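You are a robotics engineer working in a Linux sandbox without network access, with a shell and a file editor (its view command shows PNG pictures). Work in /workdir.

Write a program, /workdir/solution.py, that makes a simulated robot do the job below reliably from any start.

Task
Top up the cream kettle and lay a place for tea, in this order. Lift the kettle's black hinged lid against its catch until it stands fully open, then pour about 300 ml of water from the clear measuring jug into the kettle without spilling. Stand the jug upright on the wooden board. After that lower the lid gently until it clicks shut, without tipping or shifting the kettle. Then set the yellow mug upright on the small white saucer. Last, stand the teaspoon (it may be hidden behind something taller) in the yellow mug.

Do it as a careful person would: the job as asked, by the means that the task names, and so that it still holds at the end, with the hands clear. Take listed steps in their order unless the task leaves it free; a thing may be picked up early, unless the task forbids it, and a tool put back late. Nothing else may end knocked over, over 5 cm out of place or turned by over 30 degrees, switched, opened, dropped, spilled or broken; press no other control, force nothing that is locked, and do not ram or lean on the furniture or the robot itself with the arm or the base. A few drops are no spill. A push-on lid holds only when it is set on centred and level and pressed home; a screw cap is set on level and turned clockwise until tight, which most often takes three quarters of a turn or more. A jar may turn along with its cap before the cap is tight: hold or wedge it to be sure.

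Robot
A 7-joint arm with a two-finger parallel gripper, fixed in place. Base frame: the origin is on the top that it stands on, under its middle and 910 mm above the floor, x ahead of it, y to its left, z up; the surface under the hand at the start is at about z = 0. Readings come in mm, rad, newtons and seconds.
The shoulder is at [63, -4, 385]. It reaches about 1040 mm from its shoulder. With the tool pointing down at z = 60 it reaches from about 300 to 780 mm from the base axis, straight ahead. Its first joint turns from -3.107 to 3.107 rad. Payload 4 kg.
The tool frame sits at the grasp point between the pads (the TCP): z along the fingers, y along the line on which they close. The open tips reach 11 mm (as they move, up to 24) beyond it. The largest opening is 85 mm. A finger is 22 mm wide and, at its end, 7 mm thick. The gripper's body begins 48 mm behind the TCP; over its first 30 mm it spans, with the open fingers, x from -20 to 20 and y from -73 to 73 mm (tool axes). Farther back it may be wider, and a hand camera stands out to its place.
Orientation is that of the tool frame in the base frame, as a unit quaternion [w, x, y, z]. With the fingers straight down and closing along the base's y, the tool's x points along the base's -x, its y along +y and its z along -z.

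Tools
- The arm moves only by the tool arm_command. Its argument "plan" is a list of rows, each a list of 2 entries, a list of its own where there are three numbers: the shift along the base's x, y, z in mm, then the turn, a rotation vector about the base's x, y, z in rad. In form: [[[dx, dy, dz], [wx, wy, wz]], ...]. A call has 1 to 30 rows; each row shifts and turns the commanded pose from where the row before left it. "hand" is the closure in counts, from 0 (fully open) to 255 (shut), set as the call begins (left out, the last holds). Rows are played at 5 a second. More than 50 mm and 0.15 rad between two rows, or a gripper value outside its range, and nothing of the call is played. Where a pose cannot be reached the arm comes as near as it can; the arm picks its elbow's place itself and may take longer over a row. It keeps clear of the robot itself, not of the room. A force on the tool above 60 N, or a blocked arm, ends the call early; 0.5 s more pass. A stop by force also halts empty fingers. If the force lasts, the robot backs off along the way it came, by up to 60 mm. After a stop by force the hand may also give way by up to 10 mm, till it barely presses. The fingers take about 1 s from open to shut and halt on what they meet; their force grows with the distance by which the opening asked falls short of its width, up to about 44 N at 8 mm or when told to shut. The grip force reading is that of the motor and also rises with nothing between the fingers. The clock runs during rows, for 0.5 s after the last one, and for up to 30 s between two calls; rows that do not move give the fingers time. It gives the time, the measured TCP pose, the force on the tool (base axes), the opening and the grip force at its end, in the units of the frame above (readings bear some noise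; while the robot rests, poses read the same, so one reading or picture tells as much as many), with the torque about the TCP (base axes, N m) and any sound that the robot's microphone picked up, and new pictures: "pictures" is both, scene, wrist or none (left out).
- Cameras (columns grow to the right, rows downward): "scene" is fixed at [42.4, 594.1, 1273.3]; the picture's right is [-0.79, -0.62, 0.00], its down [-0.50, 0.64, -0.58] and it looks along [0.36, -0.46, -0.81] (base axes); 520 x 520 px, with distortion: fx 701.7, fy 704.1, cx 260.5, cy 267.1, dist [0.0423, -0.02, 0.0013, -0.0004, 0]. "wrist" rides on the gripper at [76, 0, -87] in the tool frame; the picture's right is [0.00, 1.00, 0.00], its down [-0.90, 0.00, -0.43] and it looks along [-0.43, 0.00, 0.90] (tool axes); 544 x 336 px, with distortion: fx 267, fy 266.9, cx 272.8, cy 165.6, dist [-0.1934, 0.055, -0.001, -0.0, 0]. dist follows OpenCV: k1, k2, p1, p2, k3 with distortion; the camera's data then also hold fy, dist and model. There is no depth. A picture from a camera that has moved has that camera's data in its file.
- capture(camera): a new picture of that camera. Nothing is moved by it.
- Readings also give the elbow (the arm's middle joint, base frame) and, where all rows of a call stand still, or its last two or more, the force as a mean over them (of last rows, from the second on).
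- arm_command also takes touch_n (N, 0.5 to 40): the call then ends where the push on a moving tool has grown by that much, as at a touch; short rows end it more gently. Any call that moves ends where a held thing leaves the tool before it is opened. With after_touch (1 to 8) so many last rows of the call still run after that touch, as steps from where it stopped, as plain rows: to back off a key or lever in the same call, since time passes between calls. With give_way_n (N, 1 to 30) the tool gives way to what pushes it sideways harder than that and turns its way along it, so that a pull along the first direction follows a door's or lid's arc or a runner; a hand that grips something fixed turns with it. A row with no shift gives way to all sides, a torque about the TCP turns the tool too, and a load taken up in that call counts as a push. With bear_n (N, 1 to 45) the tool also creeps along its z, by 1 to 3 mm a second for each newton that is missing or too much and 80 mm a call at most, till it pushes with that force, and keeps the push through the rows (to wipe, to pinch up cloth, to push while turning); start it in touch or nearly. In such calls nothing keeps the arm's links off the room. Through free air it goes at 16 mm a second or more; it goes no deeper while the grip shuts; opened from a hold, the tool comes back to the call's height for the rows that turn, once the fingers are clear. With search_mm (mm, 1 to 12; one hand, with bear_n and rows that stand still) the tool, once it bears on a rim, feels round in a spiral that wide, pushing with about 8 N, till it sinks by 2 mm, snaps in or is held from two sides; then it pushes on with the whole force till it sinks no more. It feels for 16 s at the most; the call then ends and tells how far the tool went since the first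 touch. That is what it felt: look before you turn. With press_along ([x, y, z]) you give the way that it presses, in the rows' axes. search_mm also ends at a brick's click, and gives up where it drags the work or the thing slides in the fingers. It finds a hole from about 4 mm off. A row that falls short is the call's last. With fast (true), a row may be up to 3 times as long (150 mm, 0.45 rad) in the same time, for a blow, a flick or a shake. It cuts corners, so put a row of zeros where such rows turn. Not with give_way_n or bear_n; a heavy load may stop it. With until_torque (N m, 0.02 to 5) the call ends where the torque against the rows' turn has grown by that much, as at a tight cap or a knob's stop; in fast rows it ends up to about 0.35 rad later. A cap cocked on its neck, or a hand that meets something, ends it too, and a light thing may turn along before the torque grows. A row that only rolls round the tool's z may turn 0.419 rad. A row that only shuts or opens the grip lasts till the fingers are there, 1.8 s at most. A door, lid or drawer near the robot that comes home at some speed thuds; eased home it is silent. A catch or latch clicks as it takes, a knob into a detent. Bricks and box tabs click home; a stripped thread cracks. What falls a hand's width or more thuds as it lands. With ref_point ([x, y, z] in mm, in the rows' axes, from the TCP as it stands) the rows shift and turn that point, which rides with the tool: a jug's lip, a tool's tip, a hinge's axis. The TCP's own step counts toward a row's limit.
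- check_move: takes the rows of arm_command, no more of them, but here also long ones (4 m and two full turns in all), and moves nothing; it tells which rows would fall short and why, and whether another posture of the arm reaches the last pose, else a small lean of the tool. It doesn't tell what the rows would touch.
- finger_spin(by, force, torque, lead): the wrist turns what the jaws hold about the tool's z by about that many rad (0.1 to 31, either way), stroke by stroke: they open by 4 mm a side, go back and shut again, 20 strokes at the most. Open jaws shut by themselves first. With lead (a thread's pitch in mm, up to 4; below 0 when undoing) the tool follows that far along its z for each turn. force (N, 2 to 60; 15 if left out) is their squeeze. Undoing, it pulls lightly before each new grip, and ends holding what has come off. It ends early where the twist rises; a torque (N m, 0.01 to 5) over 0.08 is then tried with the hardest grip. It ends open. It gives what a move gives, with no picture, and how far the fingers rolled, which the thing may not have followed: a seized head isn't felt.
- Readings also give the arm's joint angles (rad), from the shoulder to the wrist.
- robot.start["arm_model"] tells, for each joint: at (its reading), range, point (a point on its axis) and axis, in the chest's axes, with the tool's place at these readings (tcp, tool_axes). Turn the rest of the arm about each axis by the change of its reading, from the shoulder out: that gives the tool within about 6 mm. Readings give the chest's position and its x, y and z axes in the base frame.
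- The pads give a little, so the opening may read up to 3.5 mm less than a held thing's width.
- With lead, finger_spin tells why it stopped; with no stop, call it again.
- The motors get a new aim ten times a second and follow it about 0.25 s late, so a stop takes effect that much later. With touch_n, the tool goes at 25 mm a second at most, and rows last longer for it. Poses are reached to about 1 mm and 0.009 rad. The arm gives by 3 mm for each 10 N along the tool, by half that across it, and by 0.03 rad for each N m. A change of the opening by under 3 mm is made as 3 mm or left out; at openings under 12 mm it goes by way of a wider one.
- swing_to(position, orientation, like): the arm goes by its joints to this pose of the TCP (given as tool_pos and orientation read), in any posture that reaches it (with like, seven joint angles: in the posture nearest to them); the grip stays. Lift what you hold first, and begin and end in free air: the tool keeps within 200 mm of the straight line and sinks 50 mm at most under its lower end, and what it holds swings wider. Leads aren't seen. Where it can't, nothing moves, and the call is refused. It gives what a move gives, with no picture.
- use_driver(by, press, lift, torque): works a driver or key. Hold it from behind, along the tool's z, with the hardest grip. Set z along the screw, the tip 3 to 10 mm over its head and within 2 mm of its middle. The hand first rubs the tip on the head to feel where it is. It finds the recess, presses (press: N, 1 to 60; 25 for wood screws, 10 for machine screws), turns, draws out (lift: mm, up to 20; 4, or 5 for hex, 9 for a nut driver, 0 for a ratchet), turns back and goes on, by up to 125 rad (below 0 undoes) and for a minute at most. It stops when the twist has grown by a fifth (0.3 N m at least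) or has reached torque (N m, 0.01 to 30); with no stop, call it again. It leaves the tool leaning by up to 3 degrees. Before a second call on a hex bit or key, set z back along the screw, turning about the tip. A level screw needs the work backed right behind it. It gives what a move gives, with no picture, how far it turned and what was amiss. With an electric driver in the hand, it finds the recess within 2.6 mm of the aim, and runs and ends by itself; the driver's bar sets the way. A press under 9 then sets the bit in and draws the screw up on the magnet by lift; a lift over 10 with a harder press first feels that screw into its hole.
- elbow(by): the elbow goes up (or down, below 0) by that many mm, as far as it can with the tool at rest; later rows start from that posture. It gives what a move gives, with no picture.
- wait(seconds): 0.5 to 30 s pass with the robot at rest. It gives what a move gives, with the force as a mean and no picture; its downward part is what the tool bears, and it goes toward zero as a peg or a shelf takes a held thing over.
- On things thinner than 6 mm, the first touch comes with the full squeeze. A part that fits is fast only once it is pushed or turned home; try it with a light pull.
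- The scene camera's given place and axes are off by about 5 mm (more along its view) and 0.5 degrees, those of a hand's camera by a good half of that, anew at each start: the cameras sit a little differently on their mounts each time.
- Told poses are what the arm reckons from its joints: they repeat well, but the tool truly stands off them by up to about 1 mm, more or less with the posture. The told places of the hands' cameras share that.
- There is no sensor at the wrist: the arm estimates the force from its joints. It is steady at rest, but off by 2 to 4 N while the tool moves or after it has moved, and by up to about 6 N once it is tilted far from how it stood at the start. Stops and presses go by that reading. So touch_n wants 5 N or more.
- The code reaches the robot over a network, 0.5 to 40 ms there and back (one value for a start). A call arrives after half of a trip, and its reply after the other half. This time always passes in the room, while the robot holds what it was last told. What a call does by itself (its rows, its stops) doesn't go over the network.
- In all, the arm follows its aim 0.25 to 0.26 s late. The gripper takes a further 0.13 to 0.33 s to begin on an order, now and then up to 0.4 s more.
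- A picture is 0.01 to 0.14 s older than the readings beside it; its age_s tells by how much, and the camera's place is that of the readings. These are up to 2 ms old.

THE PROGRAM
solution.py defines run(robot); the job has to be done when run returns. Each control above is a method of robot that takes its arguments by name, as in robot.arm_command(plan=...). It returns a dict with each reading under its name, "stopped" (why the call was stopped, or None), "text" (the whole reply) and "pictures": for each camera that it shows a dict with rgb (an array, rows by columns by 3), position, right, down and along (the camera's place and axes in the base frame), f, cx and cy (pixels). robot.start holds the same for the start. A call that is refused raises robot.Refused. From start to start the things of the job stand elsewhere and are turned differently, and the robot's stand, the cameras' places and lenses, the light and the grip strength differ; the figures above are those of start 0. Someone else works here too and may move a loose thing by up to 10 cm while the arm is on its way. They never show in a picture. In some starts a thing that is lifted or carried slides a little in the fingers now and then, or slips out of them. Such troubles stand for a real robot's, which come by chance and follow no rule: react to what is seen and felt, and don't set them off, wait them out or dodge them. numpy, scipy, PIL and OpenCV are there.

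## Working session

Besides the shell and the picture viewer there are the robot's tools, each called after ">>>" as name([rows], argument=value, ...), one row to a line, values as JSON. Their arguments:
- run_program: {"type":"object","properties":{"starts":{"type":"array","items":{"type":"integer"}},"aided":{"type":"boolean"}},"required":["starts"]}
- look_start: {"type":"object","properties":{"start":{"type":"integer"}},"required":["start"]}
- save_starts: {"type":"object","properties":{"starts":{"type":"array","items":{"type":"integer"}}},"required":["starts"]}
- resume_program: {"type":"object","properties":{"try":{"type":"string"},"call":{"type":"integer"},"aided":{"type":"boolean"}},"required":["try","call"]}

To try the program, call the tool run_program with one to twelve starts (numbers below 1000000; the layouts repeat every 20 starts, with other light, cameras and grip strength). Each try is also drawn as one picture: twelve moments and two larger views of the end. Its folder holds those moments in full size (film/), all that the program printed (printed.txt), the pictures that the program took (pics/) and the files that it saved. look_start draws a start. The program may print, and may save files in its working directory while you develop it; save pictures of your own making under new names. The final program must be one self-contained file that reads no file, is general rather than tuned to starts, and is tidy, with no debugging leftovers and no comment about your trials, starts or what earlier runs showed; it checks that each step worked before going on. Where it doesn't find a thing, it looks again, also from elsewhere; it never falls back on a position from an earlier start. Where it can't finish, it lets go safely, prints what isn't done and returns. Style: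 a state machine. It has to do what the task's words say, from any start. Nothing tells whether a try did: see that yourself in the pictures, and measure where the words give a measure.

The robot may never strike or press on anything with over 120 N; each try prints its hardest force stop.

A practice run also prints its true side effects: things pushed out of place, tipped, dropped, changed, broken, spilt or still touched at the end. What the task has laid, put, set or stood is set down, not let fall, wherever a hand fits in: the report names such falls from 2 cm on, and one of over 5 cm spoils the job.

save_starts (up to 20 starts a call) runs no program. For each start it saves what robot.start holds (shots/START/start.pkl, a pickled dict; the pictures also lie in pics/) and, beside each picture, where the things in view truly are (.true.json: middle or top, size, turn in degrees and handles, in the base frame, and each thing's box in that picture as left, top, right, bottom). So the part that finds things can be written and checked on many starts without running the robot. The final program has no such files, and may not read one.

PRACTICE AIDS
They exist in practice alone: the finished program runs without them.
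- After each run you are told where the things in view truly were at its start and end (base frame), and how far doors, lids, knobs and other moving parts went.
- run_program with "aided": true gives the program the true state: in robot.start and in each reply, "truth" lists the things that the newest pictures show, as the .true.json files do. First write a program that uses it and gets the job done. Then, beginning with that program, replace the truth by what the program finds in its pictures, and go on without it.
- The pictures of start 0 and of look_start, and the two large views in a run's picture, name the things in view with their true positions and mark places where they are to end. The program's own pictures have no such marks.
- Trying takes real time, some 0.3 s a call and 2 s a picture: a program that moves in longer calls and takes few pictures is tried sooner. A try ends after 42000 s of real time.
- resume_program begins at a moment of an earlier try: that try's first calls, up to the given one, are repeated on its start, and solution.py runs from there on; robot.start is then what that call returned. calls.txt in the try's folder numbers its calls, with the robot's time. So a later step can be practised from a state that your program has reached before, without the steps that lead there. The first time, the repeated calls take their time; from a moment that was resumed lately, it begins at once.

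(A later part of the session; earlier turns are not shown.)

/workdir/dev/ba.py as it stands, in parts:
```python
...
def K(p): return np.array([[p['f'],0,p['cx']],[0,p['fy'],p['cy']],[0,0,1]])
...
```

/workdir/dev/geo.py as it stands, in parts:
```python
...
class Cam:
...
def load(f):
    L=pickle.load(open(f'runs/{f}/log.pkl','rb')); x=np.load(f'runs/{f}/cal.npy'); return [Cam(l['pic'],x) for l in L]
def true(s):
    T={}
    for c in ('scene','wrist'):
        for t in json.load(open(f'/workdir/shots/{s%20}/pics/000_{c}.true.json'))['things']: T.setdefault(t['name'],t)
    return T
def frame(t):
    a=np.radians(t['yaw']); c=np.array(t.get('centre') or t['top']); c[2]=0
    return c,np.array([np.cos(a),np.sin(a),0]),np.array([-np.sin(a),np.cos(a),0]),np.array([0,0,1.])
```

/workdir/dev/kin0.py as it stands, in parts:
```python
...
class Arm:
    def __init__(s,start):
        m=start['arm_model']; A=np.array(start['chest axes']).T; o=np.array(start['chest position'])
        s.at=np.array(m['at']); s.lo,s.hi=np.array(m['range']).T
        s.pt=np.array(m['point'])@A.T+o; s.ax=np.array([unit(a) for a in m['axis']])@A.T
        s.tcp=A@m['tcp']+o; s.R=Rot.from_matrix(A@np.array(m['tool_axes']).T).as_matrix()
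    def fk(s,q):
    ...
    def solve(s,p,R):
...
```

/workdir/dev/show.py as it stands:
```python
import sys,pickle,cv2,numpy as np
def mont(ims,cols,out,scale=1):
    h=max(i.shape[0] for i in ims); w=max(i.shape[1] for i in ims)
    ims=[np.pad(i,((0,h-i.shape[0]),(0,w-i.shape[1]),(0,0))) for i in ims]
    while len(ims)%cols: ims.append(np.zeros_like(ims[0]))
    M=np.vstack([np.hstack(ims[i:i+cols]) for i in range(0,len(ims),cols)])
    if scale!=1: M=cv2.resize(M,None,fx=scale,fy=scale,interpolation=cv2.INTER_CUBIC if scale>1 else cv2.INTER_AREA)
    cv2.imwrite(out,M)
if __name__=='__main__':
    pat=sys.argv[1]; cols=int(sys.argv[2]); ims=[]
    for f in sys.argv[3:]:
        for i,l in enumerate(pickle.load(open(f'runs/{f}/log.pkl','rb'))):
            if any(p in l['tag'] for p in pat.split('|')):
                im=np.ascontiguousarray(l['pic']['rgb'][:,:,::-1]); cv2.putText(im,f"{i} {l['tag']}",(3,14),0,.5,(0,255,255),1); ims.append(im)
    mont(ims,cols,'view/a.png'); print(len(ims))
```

View /workdir/view/a.png

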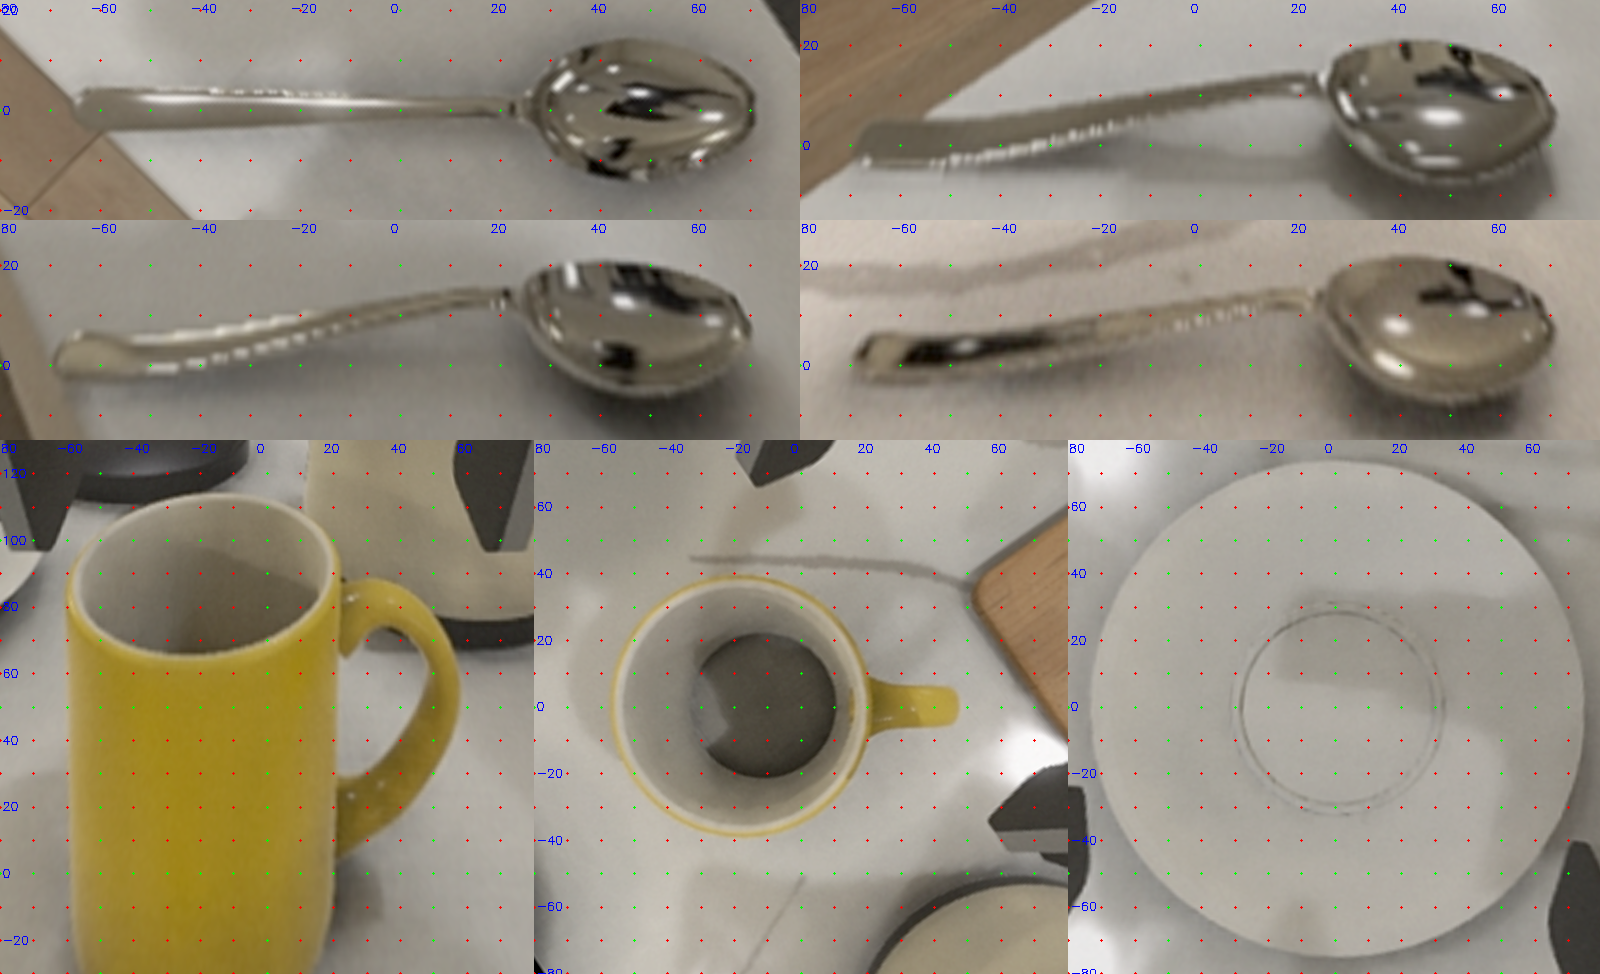

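```bash
cd /workdir
mkdir -p src; cat > src/10_head.py <<'E'
"""Top up the kettle and lay a place for tea.

A state machine takes the steps in order. Each step looks for its things, plans a grip that
the arm can carry through, acts, and checks the outcome before the next step begins.
Lengths are in mm and angles in rad. A pose is a 4 x 4 matrix in the base frame. A thing's own
frame stands on the counter under its body's axis, with x toward its handle (the spoon: its bowl).
"""
import itertools

import cv2
import numpy as np
from scipy import ndimage, optimize
from scipy.spatial.transform import Rotation

X, Y, Z = np.eye(3)
deg = np.radians

LID_PIVOT = np.array([62.0, 0, 199])
LID_OPEN = deg(82)
KNOB = np.array([-13.0, 0, 222])
KNOB_WIDTH = 24
KETTLE_RIM_Z = 196
JUG_LIP = np.array([-72.0, 0, 144])
JUG_HANDLE_WIDTH = 20
BOARD_Z = 14
MUG_WIDTH = 78
MUG_HEIGHT = 95
SAUCER_Z = 6
POUR_ML = 300


class Trouble(Exception):
    """A step did not go as planned."""


# ---------------------------------------------------------------- poses

def unit(v):
    return v / np.linalg.norm(v, axis=-1, keepdims=True)


def shift(v):
    pose = np.eye(4)
    pose[:3, 3] = v
    return pose


def turn(axis, angle, about=np.zeros(3)):
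    pose = np.eye(4)
    pose[:3, :3] = cv2.Rodrigues(np.asarray(axis, float) * angle)[0]
    pose[:3, 3] = about - pose[:3, :3] @ about
    return pose


def stand(x, y, yaw=0.0, z=0.0):
    return shift([x, y, z]) @ turn(Z, yaw)


def apply(pose, points):
    return np.asarray(points) @ pose[:3, :3].T + pose[:3, 3]


def yaw_of(pose):
    return np.arctan2(pose[1, 0], pose[0, 0])


def wrap(angle):
    return (angle + np.pi) % (2 * np.pi) - np.pi


def rotation_between(a, b):
    """The rotation vector, in base axes, that turns pose a into pose b."""
    return Rotation.from_matrix(b[..., :3, :3] @ np.swapaxes(a[..., :3, :3], -1, -2)).as_rotvec()


def gap(a, b):
    return np.linalg.norm(a[:3, 3] - b[:3, 3])


def between(a, b, count):
    """So many poses on the straight way from a to b, the last of them b."""
    t = np.arange(1, count + 1)[:, None] / count
    poses = np.tile(a, (count, 1, 1))
    poses[:, :3, :3] = Rotation.from_rotvec(t * rotation_between(a, b)).as_matrix() @ a[:3, :3]
    poses[:, :3, 3] += t * (b[:3, 3] - a[:3, 3])
    return list(poses)


def pinch(point, bearing, lean, flip, reach):
    """The tool's pose for a level pinch at point, which lies reach along the fingers from the TCP.

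    The wrist leans from the vertical toward bearing; flip puts the camera under it, not over it.
    """
    over = np.diag([-1.0, 1, -1, 1]) @ turn(Z, np.pi * flip)
    return shift(point) @ turn(Z, bearing) @ turn(Y, lean) @ over @ shift([0, 0, -reach])


def backed(pose, distance):
    return pose @ shift([0, 0, -distance])


def raised(pose, height):
    return shift([0, 0, height]) @ pose


def tip_reach(width):
    """How far the fingertips stand out beyond the TCP at this opening."""
    return np.sqrt(57 ** 2 - (width / 2 - 5.4) ** 2) - 32.5


def closure(width):
    return int(np.clip(round(np.interp(width, [0, 18.4, 52.4, 85], [255, 200, 100, 0])), 0, 255))


E
cat > src/20_arm.py <<'E'
# ---------------------------------------------------------------- the arm

# Balls (x, y, z, radius) in the tool frame that cover the hand, and its open fingers.
HAND_BALLS = np.array([[0, 0, -75, 38], [0, 0, -120, 45], [0, 48, -62, 26], [0, -48, -62, 26],
                       [88, 0, -102, 28], [-48, 0, -120, 28], [58, 0, -172, 42]], float)
FINGER_BALLS = np.array([[0, 47, -2, 15], [0, -47, -2, 15], [0, 55, -30, 20], [0, -55, -30, 20]], float)
LINK_RADIUS = 50
JOINT_MARGIN = 0.06


class Arm:
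    """The arm's kinematics, for many postures at once."""

    def __init__(self, start):
        model = start["arm_model"]
        axes, origin = np.array(start["chest axes"]).T, np.array(start["chest position"])
        self.home = np.array(model["at"])
        self.low, self.high = np.array(model["range"]).T
        self.points = np.array(model["point"]) @ axes.T + origin
        self.axes = unit(np.array(model["axis"])) @ axes.T
        self.cross = np.array([np.cross(np.eye(3), axis) for axis in self.axes])
        self.tool = shift(axes @ model["tcp"] + origin)
        self.tool[:3, :3] = Rotation.from_matrix(axes @ np.array(model["tool_axes"]).T).as_matrix()
        self.foot = self.points[0, :2]

    def bearing(self, point):
        """The direction in which a point lies from the arm's foot."""
        return np.arctan2(point[..., 1] - self.foot[1], point[..., 0] - self.foot[0])

    def forward(self, q):
        """Tool poses, joint places and joint axes for the postures q (n x 7)."""
        rotation, offset = np.tile(np.eye(3), (len(q), 1, 1)), np.zeros((len(q), 3))
        places, axes = np.empty((2, len(q), 7, 3))
        for i, cross in enumerate(self.cross):
            places[:, i] = rotation @ self.points[i] + offset
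            axes[:, i] = rotation @ self.axes[i]
            angle = (q[:, i] - self.home[i])[:, None, None]
            rotation = rotation @ (np.eye(3) + np.sin(angle) * cross + (1 - np.cos(angle)) * (cross @ cross))
            offset = places[:, i] - rotation @ self.points[i]
        moved = np.tile(np.eye(4), (len(q), 1, 1))
        moved[:, :3, :3], moved[:, :3, 3] = rotation, offset
        return moved @ self.tool, places, axes

    def settle(self, q, goals, rounds, elbow_up=0.0):
        """Move the postures toward the goal poses; gives them and what is left of the way."""
        for _ in range(rounds):
            poses, places, axes = self.forward(q)
            error = np.c_[(goals - poses)[:, :3, 3] / 300, rotation_between(poses, goals)]
            columns = np.concatenate([np.cross(axes, poses[:, None, :3, 3] - places) / 300, axes], 2)
            jacobian = columns.transpose(0, 2, 1)
            wish = np.zeros_like(q)
            wish[:, 2] = -elbow_up * q[:, 2]
            rest = error[..., None] - jacobian @ wish[..., None]
            step = wish + (columns @ np.linalg.solve(jacobian @ columns + 1e-3 * np.eye(6), rest))[..., 0]
            step *= np.minimum(1, 0.5 / (np.abs(step).max(1, keepdims=True) + 1e-9))
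            q = np.clip(q + step, self.low, self.high)
        return q, 300 * np.linalg.norm(error, axis=1)

    def postures(self, goals):
        """Elbow-up postures for the goal poses, with the goal that each one is for."""
        wrists = goals[:, :3, 3] - 310 * goals[:, :3, 2]
        seeds = np.array([[0, 0.6, 0, 1.3, 0, 1.0, roll] for roll in (-2.2, 0, 2.2)])
        q = np.repeat(seeds[None], len(goals), 0)
        q[:, :, 0] = self.bearing(wrists)[:, None]
        owner = np.repeat(np.arange(len(goals)), len(seeds))
        q, _ = self.settle(q.reshape(-1, 7), goals[owner], 20, elbow_up=0.4)
        q, error = self.settle(q, goals[owner], 4)
        keep = (error < 1) & (self.margin(q) > JOINT_MARGIN)
        for back in (1, 2):
            keep &= ~(np.roll(keep, back) & (np.roll(owner, back) == owner)
                      & (np.abs(q - np.roll(q, back, 0)).max(1) < 0.5))
        return q[keep], owner[keep]

    def margin(self, q):
        return np.minimum(q - self.low, self.high - q).min(-1)

    def clearance(self, q, posts, balls):
        """The least distance of the arm and the tool's balls from the counter and from upright posts.

        A post is (x, y, radius, height).
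        """
        poses, places, _ = self.forward(q)
        t = np.linspace(0, 1, 6)[:, None]
        links = [places[:, None, a] * (1 - t) + places[:, None, b] * t for a, b in ((2, 3), (3, 5), (5, 6))]
        tool = balls[:, :3] @ poses[:, :3, :3].transpose(0, 2, 1) + poses[:, None, :3, 3]
        centres = np.concatenate(links + [tool], 1)
        radii = np.r_[np.full(18, LINK_RADIUS), balls[:, 3]]
        least = (centres[..., 2] - radii).min(1)
        for x, y, radius, height in posts:
            aside = np.maximum(np.hypot(centres[..., 0] - x, centres[..., 1] - y) - radius, 0)
            least = np.minimum(least, (np.hypot(aside, np.maximum(centres[..., 2] - height, 0)) - radii).min(1))
        own = np.hypot(*(centres[:, 12:, :2] - self.foot).T).T - radii[12:] - LINK_RADIUS
        return np.minimum(least, np.where(centres[:, 12:, 2] < 500, own, np.inf).min(1))

    def rate(self, q, paths, posts, balls):
        """Follow each path (n x k poses) from its posture; gives how well each goes (-inf: not at all)."""
        alive = np.arange(len(q))
        margin, clearance, effort = np.full(len(q), np.inf), np.full(len(q), np.inf), np.zeros(len(q))
        q = q.copy()
        for k in range(paths.shape[1]):
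            moved, error = self.settle(q[alive], paths[alive, k], 4)
            effort[alive] += np.abs(moved - q[alive]).max(1)
            q[alive] = moved
            margin[alive] = np.minimum(margin[alive], self.margin(moved))
            clearance[alive] = np.minimum(clearance[alive], self.clearance(moved, posts, balls))
            alive = alive[(error < 3) & (margin[alive] > JOINT_MARGIN) & (clearance[alive] > 3)]
            if not len(alive):
                break
        score = np.full(len(q), -np.inf)
        score[alive] = (6 * np.minimum(margin, 0.35) + np.minimum(clearance, 40) / 20 - 0.1 * effort)[alive]
        return score, q

    def ranked(self, options, posts, balls=HAND_BALLS, start=None):
        """The options that the arm can carry out, best first, each with the posture to begin in.

        An option is a dict with a path (all of one length) and perhaps a cost.
        """
        paths = np.array([option["path"] for option in options])
        if start is None:
            q, owner = self.postures(paths[:, 0])
        else:
            q, owner = np.tile(start, (len(paths), 1)), np.arange(len(paths))
        if not len(q):
            return []
        score, last = self.rate(q, paths[owner], posts, balls)
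        score -= np.array([option.get("cost", 0) for option in options])[owner]
        return [dict(options[owner[i]], posture=q[i], last=last[i], score=score[i])
                for i in np.argsort(-score) if np.isfinite(score[i])]


E
cat > dev/off.py <<'E'
import sys,pickle,json,time,glob
sys.path.insert(0,'/workdir/dev')
for f in sorted(glob.glob('/workdir/src/[1-3]*.py')): exec(open(f).read())
np.set_printoptions(precision=2,suppress=True,linewidth=160)
OFF={'kettle':-31,'measuring jug':-14.5,'mug':-19}
NAMES={'kettle':'kettle','jug':'measuring jug','mug':'mug','saucer':'saucer','spoon':'teaspoon','board':'board'}
def poses_of(things):
    T={t['name']:t for t in things}; out={}
    for k,n in NAMES.items():
        if n in T:
            t=T[n]; c=t.get('centre') or t['top']; out[k]=stand(c[0],c[1],deg(t['yaw']))@shift([OFF.get(n,0),0,0])
    if 'dish soap cap' in T: out['bottle']=stand(*T['dish soap cap']['centre'][:2])
    return out
def layout(s):
    return poses_of(sum([json.load(open(f'/workdir/shots/{s%20}/pics/000_{c}.true.json'))['things'] for c in('scene','wrist')],[]))
def start(s): return pickle.load(open(f'/workdir/shots/{s}/start.pkl','rb'))
E
cat > dev/t.py <<'E'
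exec(open('dev/off.py').read())
def kposts(K,op):
    P=[(*apply(K,[0,0,0])[:2],62,207),(*apply(K,[0,0,0])[:2],78,80),(*apply(K,[-60,0,0])[:2],20,197),(*apply(K,[85,0,0])[:2],12,190),(*apply(K,[105,0,0])[:2],12,190),(*apply(K,[128,0,0])[:2],12,180)]
    if op: P+=[(*apply(K,[57,y,0])[:2],14,304) for y in(-45,-22,0,22,45)]+[(*apply(K,[72,0,0])[:2],15,290)]
    return P
def pour(K,d,th):
    return shift(apply(K,[-12,0,222]))@turn(Z,d+np.pi)@turn(Y,-th)@shift(-JUG_LIP)
for s in range(20):
    L=layout(s); arm=Arm(start(s)); K=L['kettle']; J=L['jug']; t=time.time()
    opts=[]
    for b,l,f in itertools.product(range(0,360,30),(0,20,40,55,70),(0,1)):
        g=pinch(KNOB,deg(b),deg(l),f,tip_reach(24)-8)
        path=[K@backed(g,100),K@backed(g,50)]+[K@turn(Y,a,LID_PIVOT)@g for a in np.linspace(0,LID_OPEN,8)]; path+=[backed(path[-1],50),backed(path[-1],100)]
        opts.append(dict(path=path,k=(b,l,f)))
    r=arm.ranked(opts,kposts(K,0)+[(*J[:2,3],100,145)])
    print(s,'lid',len(r),[(o['k'],round(o['score'],1).item()) for o in r[:3]],round(time.time()-t,1))
    opts=[]
    for l,f in itertools.product((-20,0,20,40),(0,1)):
        g=pinch([94,0,110],0,deg(l),f,5)
        for d in range(0,360,20):
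          for w in (0,1):
            d_=yaw_of(K)+deg(d); dy=wrap(d_+np.pi-yaw_of(J)); 
            if w: dy-=2*np.pi*np.sign(dy)
            if abs(dy)>4.5: continue
            pre=shift([-60*np.cos(d_),-60*np.sin(d_),60])@pour(K,d_,deg(35))
            mid=stand(*(.5*J[:2,3]+.5*pre[:2,3]-[30,0]),yaw_of(J)+dy,220)
            a=J[:2,3]; 
            path=[J@backed(g,90),J@g,raised(J,110)@g]+[stand(*(a+(mid[:2,3]-a)*t),yaw_of(J)+dy*t,220)@g for t in np.linspace(0,1,12)]+[p@g for p in between(mid,pre,5)+between(pre,pour(K,d_,deg(55)),3)+[pour(K,d_,deg(x)) for x in(65,75,85)]]
            opts.append(dict(path=path,k=(l,f,d)))
    r=arm.ranked(opts,kposts(K,1))
    best={}
    for o in r: best.setdefault(o['k'][:2],(o['k'][2],round(o['score'],1).item()))
    print('   jug',len(r),best,round(time.time()-t,1))
E
python3 dev/t.py
```

```text
0 lid 34 [((150, 20, 1), 3.9), ((150, 20, 0), 3.9), ((120, 20, 0), 3.9)] 0.1
   jug 40 {(20, 1): (180, 3.8), (0, 1): (160, 3.8), (0, 0): (140, 3.5), (20, 0): (180, 2.9), (40, 1): (180, 2.6), (40, 0): (180, 2.6), (-20, 1): (120, 2.3)} 0.3
1 lid 35 [((210, 40, 1), 3.9), ((210, 40, 0), 3.9), ((270, 40, 1), 3.9)] 0.1
   jug 32 {(0, 1): (200, 3.7), (20, 1): (0, 3.3), (40, 0): (0, 3.2), (40, 1): (0, 3.2), (0, 0): (240, 3.2), (-20, 1): (240, 2.9), (20, 0): (180, 2.6), (-20, 0): (240, 1.7)} 0.3
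2 lid 34 [((210, 20, 0), 3.9), ((210, 20, 1), 3.9), ((240, 20, 0), 3.9)] 0.1
   jug 16 {(0, 1): (200, 3.5), (0, 0): (220, 3.3), (-20, 1): (260, 2.0), (-20, 0): (280, 1.9)} 0.3
3 lid 35 [((240, 20, 0), 3.9), ((210, 40, 1), 3.9), ((210, 40, 0), 3.9)] 0.1
   jug 38 {(20, 1): (180, 3.8), (20, 0): (180, 3.8), (0, 1): (180, 3.8), (40, 1): (180, 3.8), (40, 0): (180, 3.7), (0, 0): (180, 3.5), (-20, 1): (200, 2.7), (-20, 0): (260, 2.0)} 0.3
4 lid 29 [((150, 20, 1), 3.9), ((150, 20, 0), 3.9), ((120, 20, 0), 3.9)] 0.1
   jug 28 {(0, 1): (160, 3.7), (0, 0): (140, 3.4), (20, 0): (180, 2.9), (20, 1): (180, 2.9), (-20, 1): (160, 2.6), (40, 1): (180, 2.3), (-20, 0): (120, 1.9)} 0.3
5 lid 29 [((150, 40, 1), 3.9), ((150, 40, 0), 3.9), ((90, 40, 0), 3.9)] 0.1
   jug 24 {(20, 1): (0, 3.8), (0, 1): (160, 3.7), (20, 0): (180, 2.8), (-20, 1): (120, 2.4), (0, 0): (180, 2.1), (-20, 0): (80, 1.5)} 0.3
6 lid 27 [((150, 20, 1), 3.9), ((150, 20, 0), 3.9), ((120, 20, 0), 3.9)] 0.1
   jug 25 {(0, 1): (160, 2.3), (-20, 0): (100, 2.1), (0, 0): (120, 2.1), (-20, 1): (120, 1.1)} 0.3
7 lid 35 [((120, 20, 0), 3.9), ((150, 40, 1), 3.9), ((150, 40, 0), 3.9)] 0.1
   jug 44 {(20, 1): (180, 3.8), (0, 1): (180, 3.8), (0, 0): (140, 3.2), (40, 1): (200, 2.7), (20, 0): (180, 2.5), (40, 0): (180, 2.3), (-20, 1): (120, 1.9)} 0.3
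8 lid 35 [((210, 20, 1), 3.9), ((210, 20, 0), 3.9), ((240, 20, 0), 3.9)] 0.1
   jug 17 {(0, 1): (200, 3.7), (0, 0): (220, 3.2), (-20, 1): (260, 2.9), (-20, 0): (260, 2.4)} 0.3
9 lid 34 [((120, 20, 0), 3.9), ((150, 40, 1), 3.9), ((150, 40, 0), 3.9)] 0.1
   jug 8 {(0, 0): (140, 2.3), (-20, 0): (80, 2.0)} 0.3
10 lid 49 [((150, 20, 0), 3.9), ((150, 20, 1), 3.9), ((120, 20, 0), 3.9)] 0.1
   jug 29 {(20, 1): (160, 3.8), (0, 1): (160, 3.8), (-20, 1): (100, 2.8), (0, 0): (120, 2.2), (-20, 0): (120, 1.8)} 0.3
11 lid 28 [((210, 40, 1), 3.9), ((210, 40, 0), 3.9), ((240, 40, 1), 3.7)] 0.1
   jug 31 {(0, 0): (180, 3.3), (0, 1): (160, 2.0), (20, 0): (160, 2.0), (20, 1): (160, 2.0), (-20, 0): (260, 1.2)} 0.4
12 lid 41 [((240, 20, 0), 3.9), ((210, 20, 1), 3.9), ((210, 20, 0), 3.9)] 0.1
   jug 24 {(0, 0): (240, 3.6), (0, 1): (200, 2.9), (-20, 1): (200, 2.7), (20, 0): (180, 2.2), (-20, 0): (240, 2.0)} 0.3
13 lid 43 [((150, 20, 0), 3.9), ((150, 20, 1), 3.9), ((120, 20, 0), 3.9)] 0.1
   jug 20 {(0, 1): (160, 3.7), (0, 0): (140, 2.9), (-20, 1): (100, 2.9), (20, 0): (0, 2.7), (-20, 0): (80, 1.5)} 0.3
14 lid 30 [((210, 40, 1), 3.9), ((210, 40, 0), 3.9), ((270, 40, 1), 3.9)] 0.1
   jug 24 {(0, 1): (200, 3.8), (20, 1): (180, 3.8), (0, 0): (220, 3.5), (-20, 1): (260, 3.0), (20, 0): (180, 3.0), (-20, 0): (260, 2.8)} 0.3
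15 lid 52 [((210, 20, 1), 3.9), ((210, 20, 0), 3.9), ((240, 20, 0), 3.9)] 0.1
   jug 4 {(-20, 0): (260, 1.0)} 0.3
16 lid 28 [((120, 20, 0), 3.9), ((150, 40, 1), 3.9), ((150, 40, 0), 3.9)] 0.1
   jug 17 {(0, 0): (160, 3.1), (-20, 1): (120, 3.0), (-20, 0): (80, 2.2), (0, 1): (0, 2.1)} 0.3
17 lid 32 [((210, 40, 1), 3.9), ((210, 40, 0), 3.9), ((270, 40, 0), 3.9)] 0.1
   jug 20 {(0, 1): (180, 3.9), (0, 0): (180, 3.5), (20, 0): (180, 3.2), (20, 1): (180, 3.2), (-20, 1): (260, 2.9), (-20, 0): (260, 2.6)} 0.3
18 lid 27 [((150, 20, 1), 3.9), ((150, 20, 0), 3.9), ((120, 20, 0), 3.9)] 0.1
   jug 22 {(20, 1): (0, 3.8), (0, 1): (160, 3.6), (0, 0): (160, 3.2), (-20, 1): (120, 2.9), (20, 0): (0, 2.7), (-20, 0): (80, 2.1)} 0.3
19 lid 38 [((210, 20, 1), 3.9), ((210, 20, 0), 3.9), ((240, 20, 0), 3.9)] 0.1
   jug 27 {(20, 1): (180, 3.8), (0, 1): (200, 3.8), (-20, 1): (200, 2.1), (-20, 0): (260, 1.5)} 0.3
```

```bash
cd /workdir; cat > src/30_motion.py <<'E'
# ---------------------------------------------------------------- moving

FREE_PACE = (45.0, 0.14)
CARRY_PACE = (22.0, 0.08)
NEAR_PACE = (12.0, 0.05)
FINE_PACE = (4.0, 0.04)
STILL = [[0, 0, 0], [0, 0, 0]]


class Motion:
    """Drives the robot and keeps its latest readings."""

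    def __init__(self, robot):
        self.robot = robot
        self.arm = Arm(robot.start)
        self.reading = robot.start
        self.heard = ""

    @property
    def pose(self):
        pose = shift(self.reading["tool_pos"])
        pose[:3, :3] = Rotation.from_quat(np.roll(self.reading["orientation"], -1)).as_matrix()
        return pose

    @property
    def joints(self):
        return np.array(self.reading["joint angles"])

    @property
    def width(self):
        return self.reading["width"]

    def command(self, rows, **options):
        self.reading = self.robot.arm_command(plan=rows, pictures="none", **options)
        self.heard += self.reading["text"]
        return self.reading["stopped"]

    def rest(self, seconds=0.5):
        self.reading = self.robot.wait(seconds=seconds)
        self.heard += self.reading["text"]

    def rows(self, path, pace):
        poses = [self.pose]
        for goal in path:
            steps = max(gap(poses[-1], goal) / pace[0], np.linalg.norm(rotation_between(poses[-1], goal)) / pace[1])
            poses += between(poses[-1], goal, max(1, int(np.ceil(steps))))
        return [[(b - a)[:3, 3].tolist(), rotation_between(a, b).tolist()] for a, b in zip(poses, poses[1:])]

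    def glide(self, path, pace, **options):
        """Go through the poses; gives why the arm was stopped on the way, or None."""
        rows = self.rows(path, pace)
        for first in range(0, len(rows), 30):
            stopped = self.command(rows[first:first + 30], **options)
            if stopped:
                return stopped
        return None

    def go(self, path, pace, **options):
        stopped = self.glide(path, pace, **options)
        if stopped:
            raise Trouble(f"the arm was stopped: {stopped}")
        if gap(self.pose, path[-1]) > 8 or np.linalg.norm(rotation_between(self.pose, path[-1])) > 0.08:
            raise Trouble("the arm fell short of its goal")

    def open_to(self, width):
        self.command([STILL] * 3, hand=closure(width))

    def swing(self, pose, posture):
        orientation = np.roll(Rotation.from_matrix(pose[:3, :3]).as_quat(), 1)
        try:
            self.reading = self.robot.swing_to(position=pose[:3, 3].tolist(), orientation=orientation.tolist(),
                                               like=posture.tolist())
        except self.robot.Refused as refusal:
            raise Trouble(f"the arm found no way: {refusal}") from None

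    def route(self, posture, posts, balls):
        """Postures on a way by the joints that passes over the posts, drawn back at the shoulder if need be."""
        start = self.joints
        ends = self.arm.clearance(np.array([start, posture]), posts, balls)
        routes = []
        for first, second in itertools.product((0, 0.15, 0.3, 0.5), repeat=2):
            back = np.eye(7)[1]
            corners = [start, start - first * back, posture - second * back, posture]
            steps = [np.linspace(a, b, 2 + int(np.abs(b - a).max() / 0.1))[1:]
                     for a, b in zip(corners, corners[1:]) if np.abs(b - a).max() > 0]
            q = np.concatenate(steps or [posture[None]])
            t = np.arange(1, len(q) + 1)
            wanted = np.minimum(50, np.minimum(ends[0] - 2 + 6 * t, ends[1] - 2 + 6 * (len(q) - t)))
            lack = max(0, (wanted - self.arm.clearance(q, posts, balls)).max())
            routes.append((lack + first + second, q))
        return min(routes, key=lambda route: route[0])[1]

    def travel(self, pose, posture, posts, balls):
        """Take the hand through free air to the pose, and the arm to the posture."""
        q = self.route(posture, posts, balls)
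        path = list(self.arm.forward(q)[0][:-1]) + [pose]
        stopped = self.glide(path, FREE_PACE)
        if np.abs(self.joints - posture)[:4].max() > 0.35 or np.abs(self.joints - posture).max() > 1.2 or gap(self.pose, pose) > 8:
            print('   posture off', self.joints, posture.round(2), gap(self.pose, pose), stopped)
            self.swing(pose, posture)


E
cat > dev/e3.py <<'E'
import pickle
np.set_printoptions(precision=2,suppress=True,linewidth=160)
OFF={'kettle':-31,'measuring jug':-14.5,'mug':-19}
NAMES={'kettle':'kettle','jug':'measuring jug','mug':'mug','saucer':'saucer','spoon':'teaspoon','board':'board'}
def poses_of(things):
    T={t['name']:t for t in things}; out={}
    for k,n in NAMES.items():
        if n in T:
            t=T[n]; c=t.get('centre') or t['top']; out[k]=stand(c[0],c[1],deg(t['yaw']))@shift([OFF.get(n,0),0,0])
    return out
def kposts(K,op):
    P=[(*apply(K,[0,0,0])[:2],62,207),(*apply(K,[0,0,0])[:2],78,80),(*apply(K,[-60,0,0])[:2],20,197),(*apply(K,[85,0,0])[:2],12,190),(*apply(K,[105,0,0])[:2],12,190),(*apply(K,[128,0,0])[:2],12,180)]
    if op: P+=[(*apply(K,[57,y,0])[:2],14,304) for y in(-45,-22,0,22,45)]+[(*apply(K,[72,0,0])[:2],15,290)]
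    return P
def pour(K,d,th):
    return shift(apply(K,[-12,0,228]))@turn(Z,d+np.pi)@turn(Y,-th)@shift(-JUG_LIP)
LOG=[]
def run(robot):
    try: main(robot)
    finally: pickle.dump(LOG,open('log.pkl','wb'))
def main(robot):
    m=Motion(robot); arm=m.arm; L=poses_of(robot.start['truth']); ALL=np.r_[HAND_BALLS,FINGER_BALLS]
    def snap(tag,cam='wrist',show=()):
        r=robot.capture(camera=cam); LOG.append(dict(tag=tag,pic=r['pictures'][cam],r={k:v for k,v in m.reading.items() if k not in('pictures','scene','wrist')},truth=r.get('truth'))); L.update(poses_of(r['truth']))
        for t in r['truth']:
            if t['name'] in show: print('    ',{k:v for k,v in t.items() if k in('name','centre','yaw','tilt','now') or k not in('size','foot_top_z','handles','moves','axis','pivot','shut_open','box')})
    def rep(tag):
        r=m.reading; print(tag,r['time_s'],r['ft_force'],r['wrist_torque'],r['width'],r['grasp_force'],r['stopped'],[l for l in r['text'].split('\n') if l.split(':')[0] not in('time_s','tool_pos','orientation','ft_force','wrist_torque','width','grasp_force','joint angles','elbow','chest position','chest axes','mean force') and 'allow' not in l])
    p=stand(500,0,0,420)@np.diag([1.,-1,-1,1])@turn(Y,.3); q,_=arm.postures(p[None]); m.swing(p,q[0]); snap('over')
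    K=L['kettle']; J=L['jug']
    opts=[]
    for b,l,f in itertools.product(range(0,360,30),(20,40),(0,)):
        g=pinch(KNOB,deg(b),deg(l),f,tip_reach(24)-8)
        path=[K@backed(g,100),K@backed(g,50)]+[K@turn(Y,a,LID_PIVOT)@g for a in np.linspace(0,LID_OPEN,8)]; path+=[backed(path[-1],50),backed(path[-1],100)]
        opts.append(dict(path=path,g=g,k=(b,l,f)))
    posts=kposts(K,0)+[(*J[:2,3],100,145)]
    o=arm.ranked(opts,posts)[0]; g=lg=o['g']; print(o['k'])
    m.travel(o['path'][0],o['posture'],posts,ALL); snap('prelid'); m.open_to(50); m.go([K@g],NEAR_PACE); rep('at'); snap('atknob')
    m.open_to(0); rep('grip')
    for a0,a1 in((0,4),(4,10),(10,40),(40,75),(75,82)):
        m.go([K@turn(Y,a,LID_PIVOT)@g for a in deg(np.linspace(a0,a1,5)[1:])],FINE_PACE); rep(a1); snap('lid',cam='scene',show=('kettle lid',))
    snap('lid open'); m.open_to(50); m.go([backed(m.pose,100)],NEAR_PACE); m.open_to(85); snap('lid free',show=('kettle lid','kettle'))
    K=L['kettle']
    opts=[]
    for l,f in itertools.product((0,),(FLIP,)):
        g=pinch([94,0,110],0,deg(l),f,5)
        for d in range(100,261,20):
          for w in (0,1):
            d_=yaw_of(K)+deg(d)+np.pi; dy=wrap(d_+np.pi-yaw_of(J)); 
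            if w: dy-=2*np.pi*np.sign(dy)
            if abs(dy)>4.5: continue
            pre=shift([-60*np.cos(d_),-60*np.sin(d_),60])@pour(K,d_,deg(35))
            mid=stand(*(.5*J[:2,3]+.5*pre[:2,3]-[30,0]),yaw_of(J)+dy,220)
            a=J[:2,3]; 
            path=[J@backed(g,90),J@g,raised(J,110)@g]+[stand(*(a+(mid[:2,3]-a)*t),yaw_of(J)+dy*t,220)@g for t in np.linspace(0,1,12)]+[p@g for p in between(mid,pre,5)+between(pre,pour(K,d_,deg(55)),3)+[pour(K,d_,deg(x)) for x in(65,75,85)]]
            opts.append(dict(path=path,k=(l,f,d),g=g,d=d_))
    for d in (): pass
    opts2=[]
    posts=kposts(K,1); rk=arm.ranked(opts,posts); print([o['k'] for o in rk])
    o=rk[0]; g=o['g']; P=o['path']; d_=o['d']
    m.travel(P[0],o['posture'],posts+[(*J[:2,3],100,145)],ALL); snap('prejug',show=('measuring jug',)); m.open_to(50); m.go([P[1]],NEAR_PACE); rep('at'); snap('atjug')
    m.open_to(0); rep('grip'); snap('gripjug')
    m.go([P[2]],NEAR_PACE); m.rest(); rep('lift'); snap('lifted',show=('measuring jug',)); print(m.pose[:3,3]-P[2][:3,3],rotation_between(P[2],m.pose)*100)
    m.go(P[3:23],CARRY_PACE); rep('55'); snap('t55',show=('measuring jug',)); snap('t55','scene')
    for th in (60,64,68,72):
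        m.go([pour(K,d_,deg(th))@g],(3,.015)); m.rest(2); rep(th); snap('t%d'%th,show=('measuring jug',)); snap('t%d'%th,'scene')
    m.go(P[22:1:-1],CARRY_PACE); snap('back',show=('measuring jug',)); m.glide([raised(P[1],10)],NEAR_PACE); m.glide([raised(P[1],-5)],FINE_PACE,touch_n=8); rep('down'); print(m.pose[:3,3]-P[1][:3,3]); m.open_to(50); m.go([P[0]],NEAR_PACE); snap('left',show=('measuring jug',))
    snap('kettle','scene')
FLIP=0
E
sed -i 's/d_=yaw_of(K)+deg(d)+np.pi;/d_=yaw_of(K)+deg(d)+np.pi;/' dev/e3.py; cat src/[1-3]*.py dev/e3.py > solution.py; grep -n "d_=yaw_of" dev/e3.py dev/t.py
```

```text
dev/e3.py:49:            d_=yaw_of(K)+deg(d)+np.pi; dy=wrap(d_+np.pi-yaw_of(J)); 
dev/t.py:22:            d_=yaw_of(K)+deg(d); dy=wrap(d_+np.pi-yaw_of(J)); 
```

```bash
cd /workdir; sed -i 's/for d in range(100,261,20):/for d in range(130,231,10):/' dev/e3.py; sed -i 's/for d in range(0,360,20):/for d in range(-90,91,10):/; s/print(s,.lid.*$/print(s,end="")/' dev/t.py; python3 dev/t.py;  cat src/[1-3]*.py dev/e3.py > solution.py
```

```text
0   jug 26 {(20, 1): (-10, 3.8), (0, 1): (50, 2.6), (-20, 1): (90, 2.2), (20, 0): (40, 1.2)} 0.4
1   jug 24 {(20, 1): (-10, 3.8), (0, 1): (-90, 3.6), (40, 0): (0, 3.2), (40, 1): (0, 3.2), (-20, 1): (-90, 2.9), (20, 0): (-10, 2.7), (-20, 0): (-90, 2.0), (0, 0): (-70, 1.1)} 0.3
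2   jug 11 {(0, 1): (0, 2.5), (-20, 1): (-90, 2.1), (-20, 0): (-80, 1.9), (20, 0): (10, 0.9)} 0.3
3   jug 25 {(0, 1): (-70, 3.0), (20, 1): (10, 3.0), (-20, 1): (-70, 2.0), (20, 0): (-10, 1.9), (0, 0): (-70, 1.4), (-20, 0): (-90, 1.1)} 0.4
4   jug 24 {(0, 1): (90, 3.3), (20, 1): (0, 2.4), (-20, 0): (80, 1.9), (0, 0): (70, 1.6), (20, 0): (-10, 1.6), (-20, 1): (80, 1.3)} 0.3
5   jug 19 {(20, 1): (0, 3.8), (0, 1): (90, 3.6), (20, 0): (0, 2.7), (-20, 1): (90, 2.4), (-20, 0): (90, 2.1), (0, 0): (70, 1.5)} 0.3
6   jug 18 {(0, 1): (90, 2.2), (-20, 0): (80, 2.0), (-20, 1): (90, 1.1), (0, 0): (80, 0.8)} 0.3
7   jug 31 {(20, 1): (0, 3.8), (0, 1): (60, 2.6), (-20, 1): (90, 1.5), (40, 1): (-20, 1.4)} 0.4
8   jug 12 {(20, 1): (10, 3.0), (-20, 1): (-90, 2.9), (0, 1): (0, 2.6), (20, 0): (10, 1.9), (-20, 0): (-80, 0.6)} 0.3
9   jug 6 {(-20, 0): (90, 2.3), (0, 0): (80, 1.4)} 0.3
10   jug 23 {(20, 1): (-10, 3.8), (0, 1): (90, 3.1), (-20, 1): (90, 1.8), (-20, 0): (90, 1.5)} 0.3
11   jug 20 {(0, 1): (-90, 1.7), (0, 0): (-70, 1.1), (20, 0): (10, 0.8), (-20, 0): (-80, 0.2)} 0.4
12   jug 18 {(-20, 1): (-90, 3.0), (0, 1): (-60, 2.7), (-20, 0): (-90, 2.6), (20, 0): (10, 1.7)} 0.3
13   jug 17 {(20, 0): (-10, 2.7), (0, 1): (-10, 2.6), (-20, 1): (90, 2.6), (-20, 0): (80, 1.5)} 0.3
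14   jug 16 {(0, 1): (-90, 3.5), (20, 1): (0, 2.8), (-20, 1): (-80, 2.6), (-20, 0): (-90, 1.7)} 0.3
15   jug 3 {(-20, 0): (-90, 0.9)} 0.3
16   jug 15 {(-20, 1): (90, 2.6), (-20, 0): (90, 2.2), (0, 1): (0, 2.1), (0, 0): (70, 1.3)} 0.3
17   jug 12 {(-20, 1): (-90, 2.9), (0, 1): (-10, 2.5), (-20, 0): (-90, 1.7), (20, 0): (0, 1.3)} 0.4
18   jug 22 {(20, 1): (0, 3.8), (40, 1): (-10, 3.3), (20, 0): (0, 2.7), (0, 1): (60, 2.6), (-20, 1): (80, 2.5), (-20, 0): (80, 2.1), (0, 0): (70, 0.7)} 0.3
19   jug 22 {(20, 1): (-10, 3.8), (0, 1): (-50, 2.6), (-20, 1): (-90, 1.5), (-20, 0): (-90, 1.2)} 0.3
```

```bash
cd /workdir; sed -i 's/for d in range(130,231,10):/for d in range(110,251,10):/; s/apply(K,\[-12,0,228\])/apply(K,[-18,0,228])/; s/for l,f in itertools.product((0,),(FLIP,)):/for l,f in ([(0,0)] if K[0,3]>640 else [(20,1)]):/' dev/e3.py;  cat src/[1-3]*.py dev/e3.py > solution.py
```

```text
(no output)
```

>>> run_program(starts=[0,4], aided=true)

```text
start 0: the program crashed; ended at 0 s after 0 calls; force stops 0; side effects: none; picture: runs/004_start0/film.png
truly, at the start (base frame, mm): kettle lid middle [609.0, -27.0, 199.0], turned to -0.0 degrees (shut 0.0, open 82.0); measuring jug middle [374.0, 135.0, 73.0], turned 56.0 degrees; kettle middle [610.0, 1.0, 98.0], turned 90.0 degrees; board top [380.0, -130.0, 14.0], turned 0.0 degrees; mug middle [602.0, -219.0, 48.0], turned 145.0 degrees; saucer top [827.0, -240.0, 6.0], turned -84.0 degrees; teaspoon middle [579.0, 261.0, 7.0], turned -135.0 degrees; dish soap cap middle [193.0, -274.0, 183.0], turned -110.0 degrees
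truly, at the end (base frame, mm): kettle lid middle [609.0, -27.0, 199.0], turned to -0.0 degrees (shut 0.0, open 82.0); measuring jug middle [374.0, 135.0, 73.0], turned 56.0 degrees; kettle middle [610.0, 1.0, 98.0], turned 90.0 degrees; board top [380.0, -130.0, 14.0], turned 0.0 degrees; mug middle [602.0, -219.0, 48.0], turned 145.0 degrees; saucer top [827.0, -240.0, 6.0], turned -84.0 degrees; teaspoon middle [579.0, 261.0, 7.0], turned -135.0 degrees; dish soap cap middle [193.0, -274.0, 183.0], turned -110.0 degrees
truly, parts that move: kettle lid turns from 0 (shut) to 82 (open) degrees: -0 at the start, -0 to -0 on the way, -0 at the end
Traceback (most recent call last):
  File "solution.py", line 365, in run
    try: main(robot)
         ~~~~^^^^^^^
  File "solution.py", line 375, in main
    p=stand(500,0,0,420)@np.diag([1.,-1,-1,1])@turn(Y,.3); q,_=arm.postures(p[None]); m.swing(p,q[0]); snap('over')
                                                                                                ~^^^
IndexError: index 0 is out of bounds for axis 0 with size 0

start 4: the program crashed; ended at 0 s after 0 calls; force stops 0; side effects: none; picture: runs/004_start4/film.png
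truly, at the start (base frame, mm): kettle lid middle [659.0, -27.0, 199.0], turned to -0.0 degrees (shut 0.0, open 82.0); measuring jug middle [445.0, 197.0, 73.0], turned 167.0 degrees; kettle middle [660.0, 1.0, 98.0], turned 90.0 degrees; board top [453.0, -122.0, 14.0], turned 103.0 degrees; mug middle [679.0, -228.0, 48.0], turned 77.0 degrees; saucer top [850.0, -230.0, 6.0], turned 0.0 degrees; teaspoon middle [676.0, 237.0, 7.0], turned 40.0 degrees; dish soap cap middle [243.0, -274.0, 183.0], turned -110.0 degrees; dish soap bottle middle [243.0, -274.0, 95.0], turned -110.0 degrees
truly, at the end (base frame, mm): kettle lid middle [659.0, -27.0, 199.0], turned to -0.0 degrees (shut 0.0, open 82.0); measuring jug middle [445.0, 197.0, 73.0], turned 167.0 degrees; kettle middle [660.0, 1.0, 98.0], turned 90.0 degrees; board top [453.0, -122.0, 14.0], turned 103.0 degrees; mug middle [679.0, -228.0, 48.0], turned 77.0 degrees; saucer top [850.0, -230.0, 6.0], turned 0.0 degrees; teaspoon middle [676.0, 237.0, 7.0], turned 40.0 degrees; dish soap cap middle [243.0, -274.0, 183.0], turned -110.0 degrees; dish soap bottle middle [243.0, -274.0, 95.0], turned -110.0 degrees
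truly, parts that move: kettle lid turns from 0 (shut) to 82 (open) degrees: -0 at the start, -0 to -0 on the way, -0 at the end
Traceback (most recent call last):
  File "solution.py", line 365, in run
    try: main(robot)
         ~~~~^^^^^^^
  File "solution.py", line 375, in main
    p=stand(500,0,0,420)@np.diag([1.,-1,-1,1])@turn(Y,.3); q,_=arm.postures(p[None]); m.swing(p,q[0]); snap('over')
                                                                                                ~^^^
IndexError: index 0 is out of bounds for axis 0 with size 0
```

```bash
cd /workdir; for d in $(ls -d runs/* | tail -2); do echo $d; head -c 3500 $d/printed.txt; done
```

```text
runs/004_start0
Traceback (most recent call last):
  File "solution.py", line 365, in run
    try: main(robot)
         ~~~~^^^^^^^
  File "solution.py", line 375, in main
    p=stand(500,0,0,420)@np.diag([1.,-1,-1,1])@turn(Y,.3); q,_=arm.postures(p[None]); m.swing(p,q[0]); snap('over')
                                                                                                ~^^^
IndexError: index 0 is out of bounds for axis 0 with size 0
runs/004_start4
Traceback (most recent call last):
  File "solution.py", line 365, in run
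    try: main(robot)
         ~~~~^^^^^^^
  File "solution.py", line 375, in main
    p=stand(500,0,0,420)@np.diag([1.,-1,-1,1])@turn(Y,.3); q,_=arm.postures(p[None]); m.swing(p,q[0]); snap('over')
                                                                                                ~^^^
IndexError: index 0 is out of bounds for axis 0 with size 0
```

```bash
cd /workdir; python3 - <<'E'
s=open('src/20_arm.py').read()
s=s.replace("""            keep &= ~(np.roll(keep, back) & (np.roll(owner, back) == owner)
                      & (np.abs(q - np.roll(q, back, 0)).max(1) < 0.5))
""","""            same = (owner[back:] == owner[:-back]) & (np.abs(q[back:] - q[:-back]).max(1) < 0.5)
            keep[back:] &= ~(same & keep[:-back])
""")
open('src/20_arm.py','w').write(s)
E
cat src/[1-3]*.py dev/e3.py > solution.py
```

```text
(no output)
```

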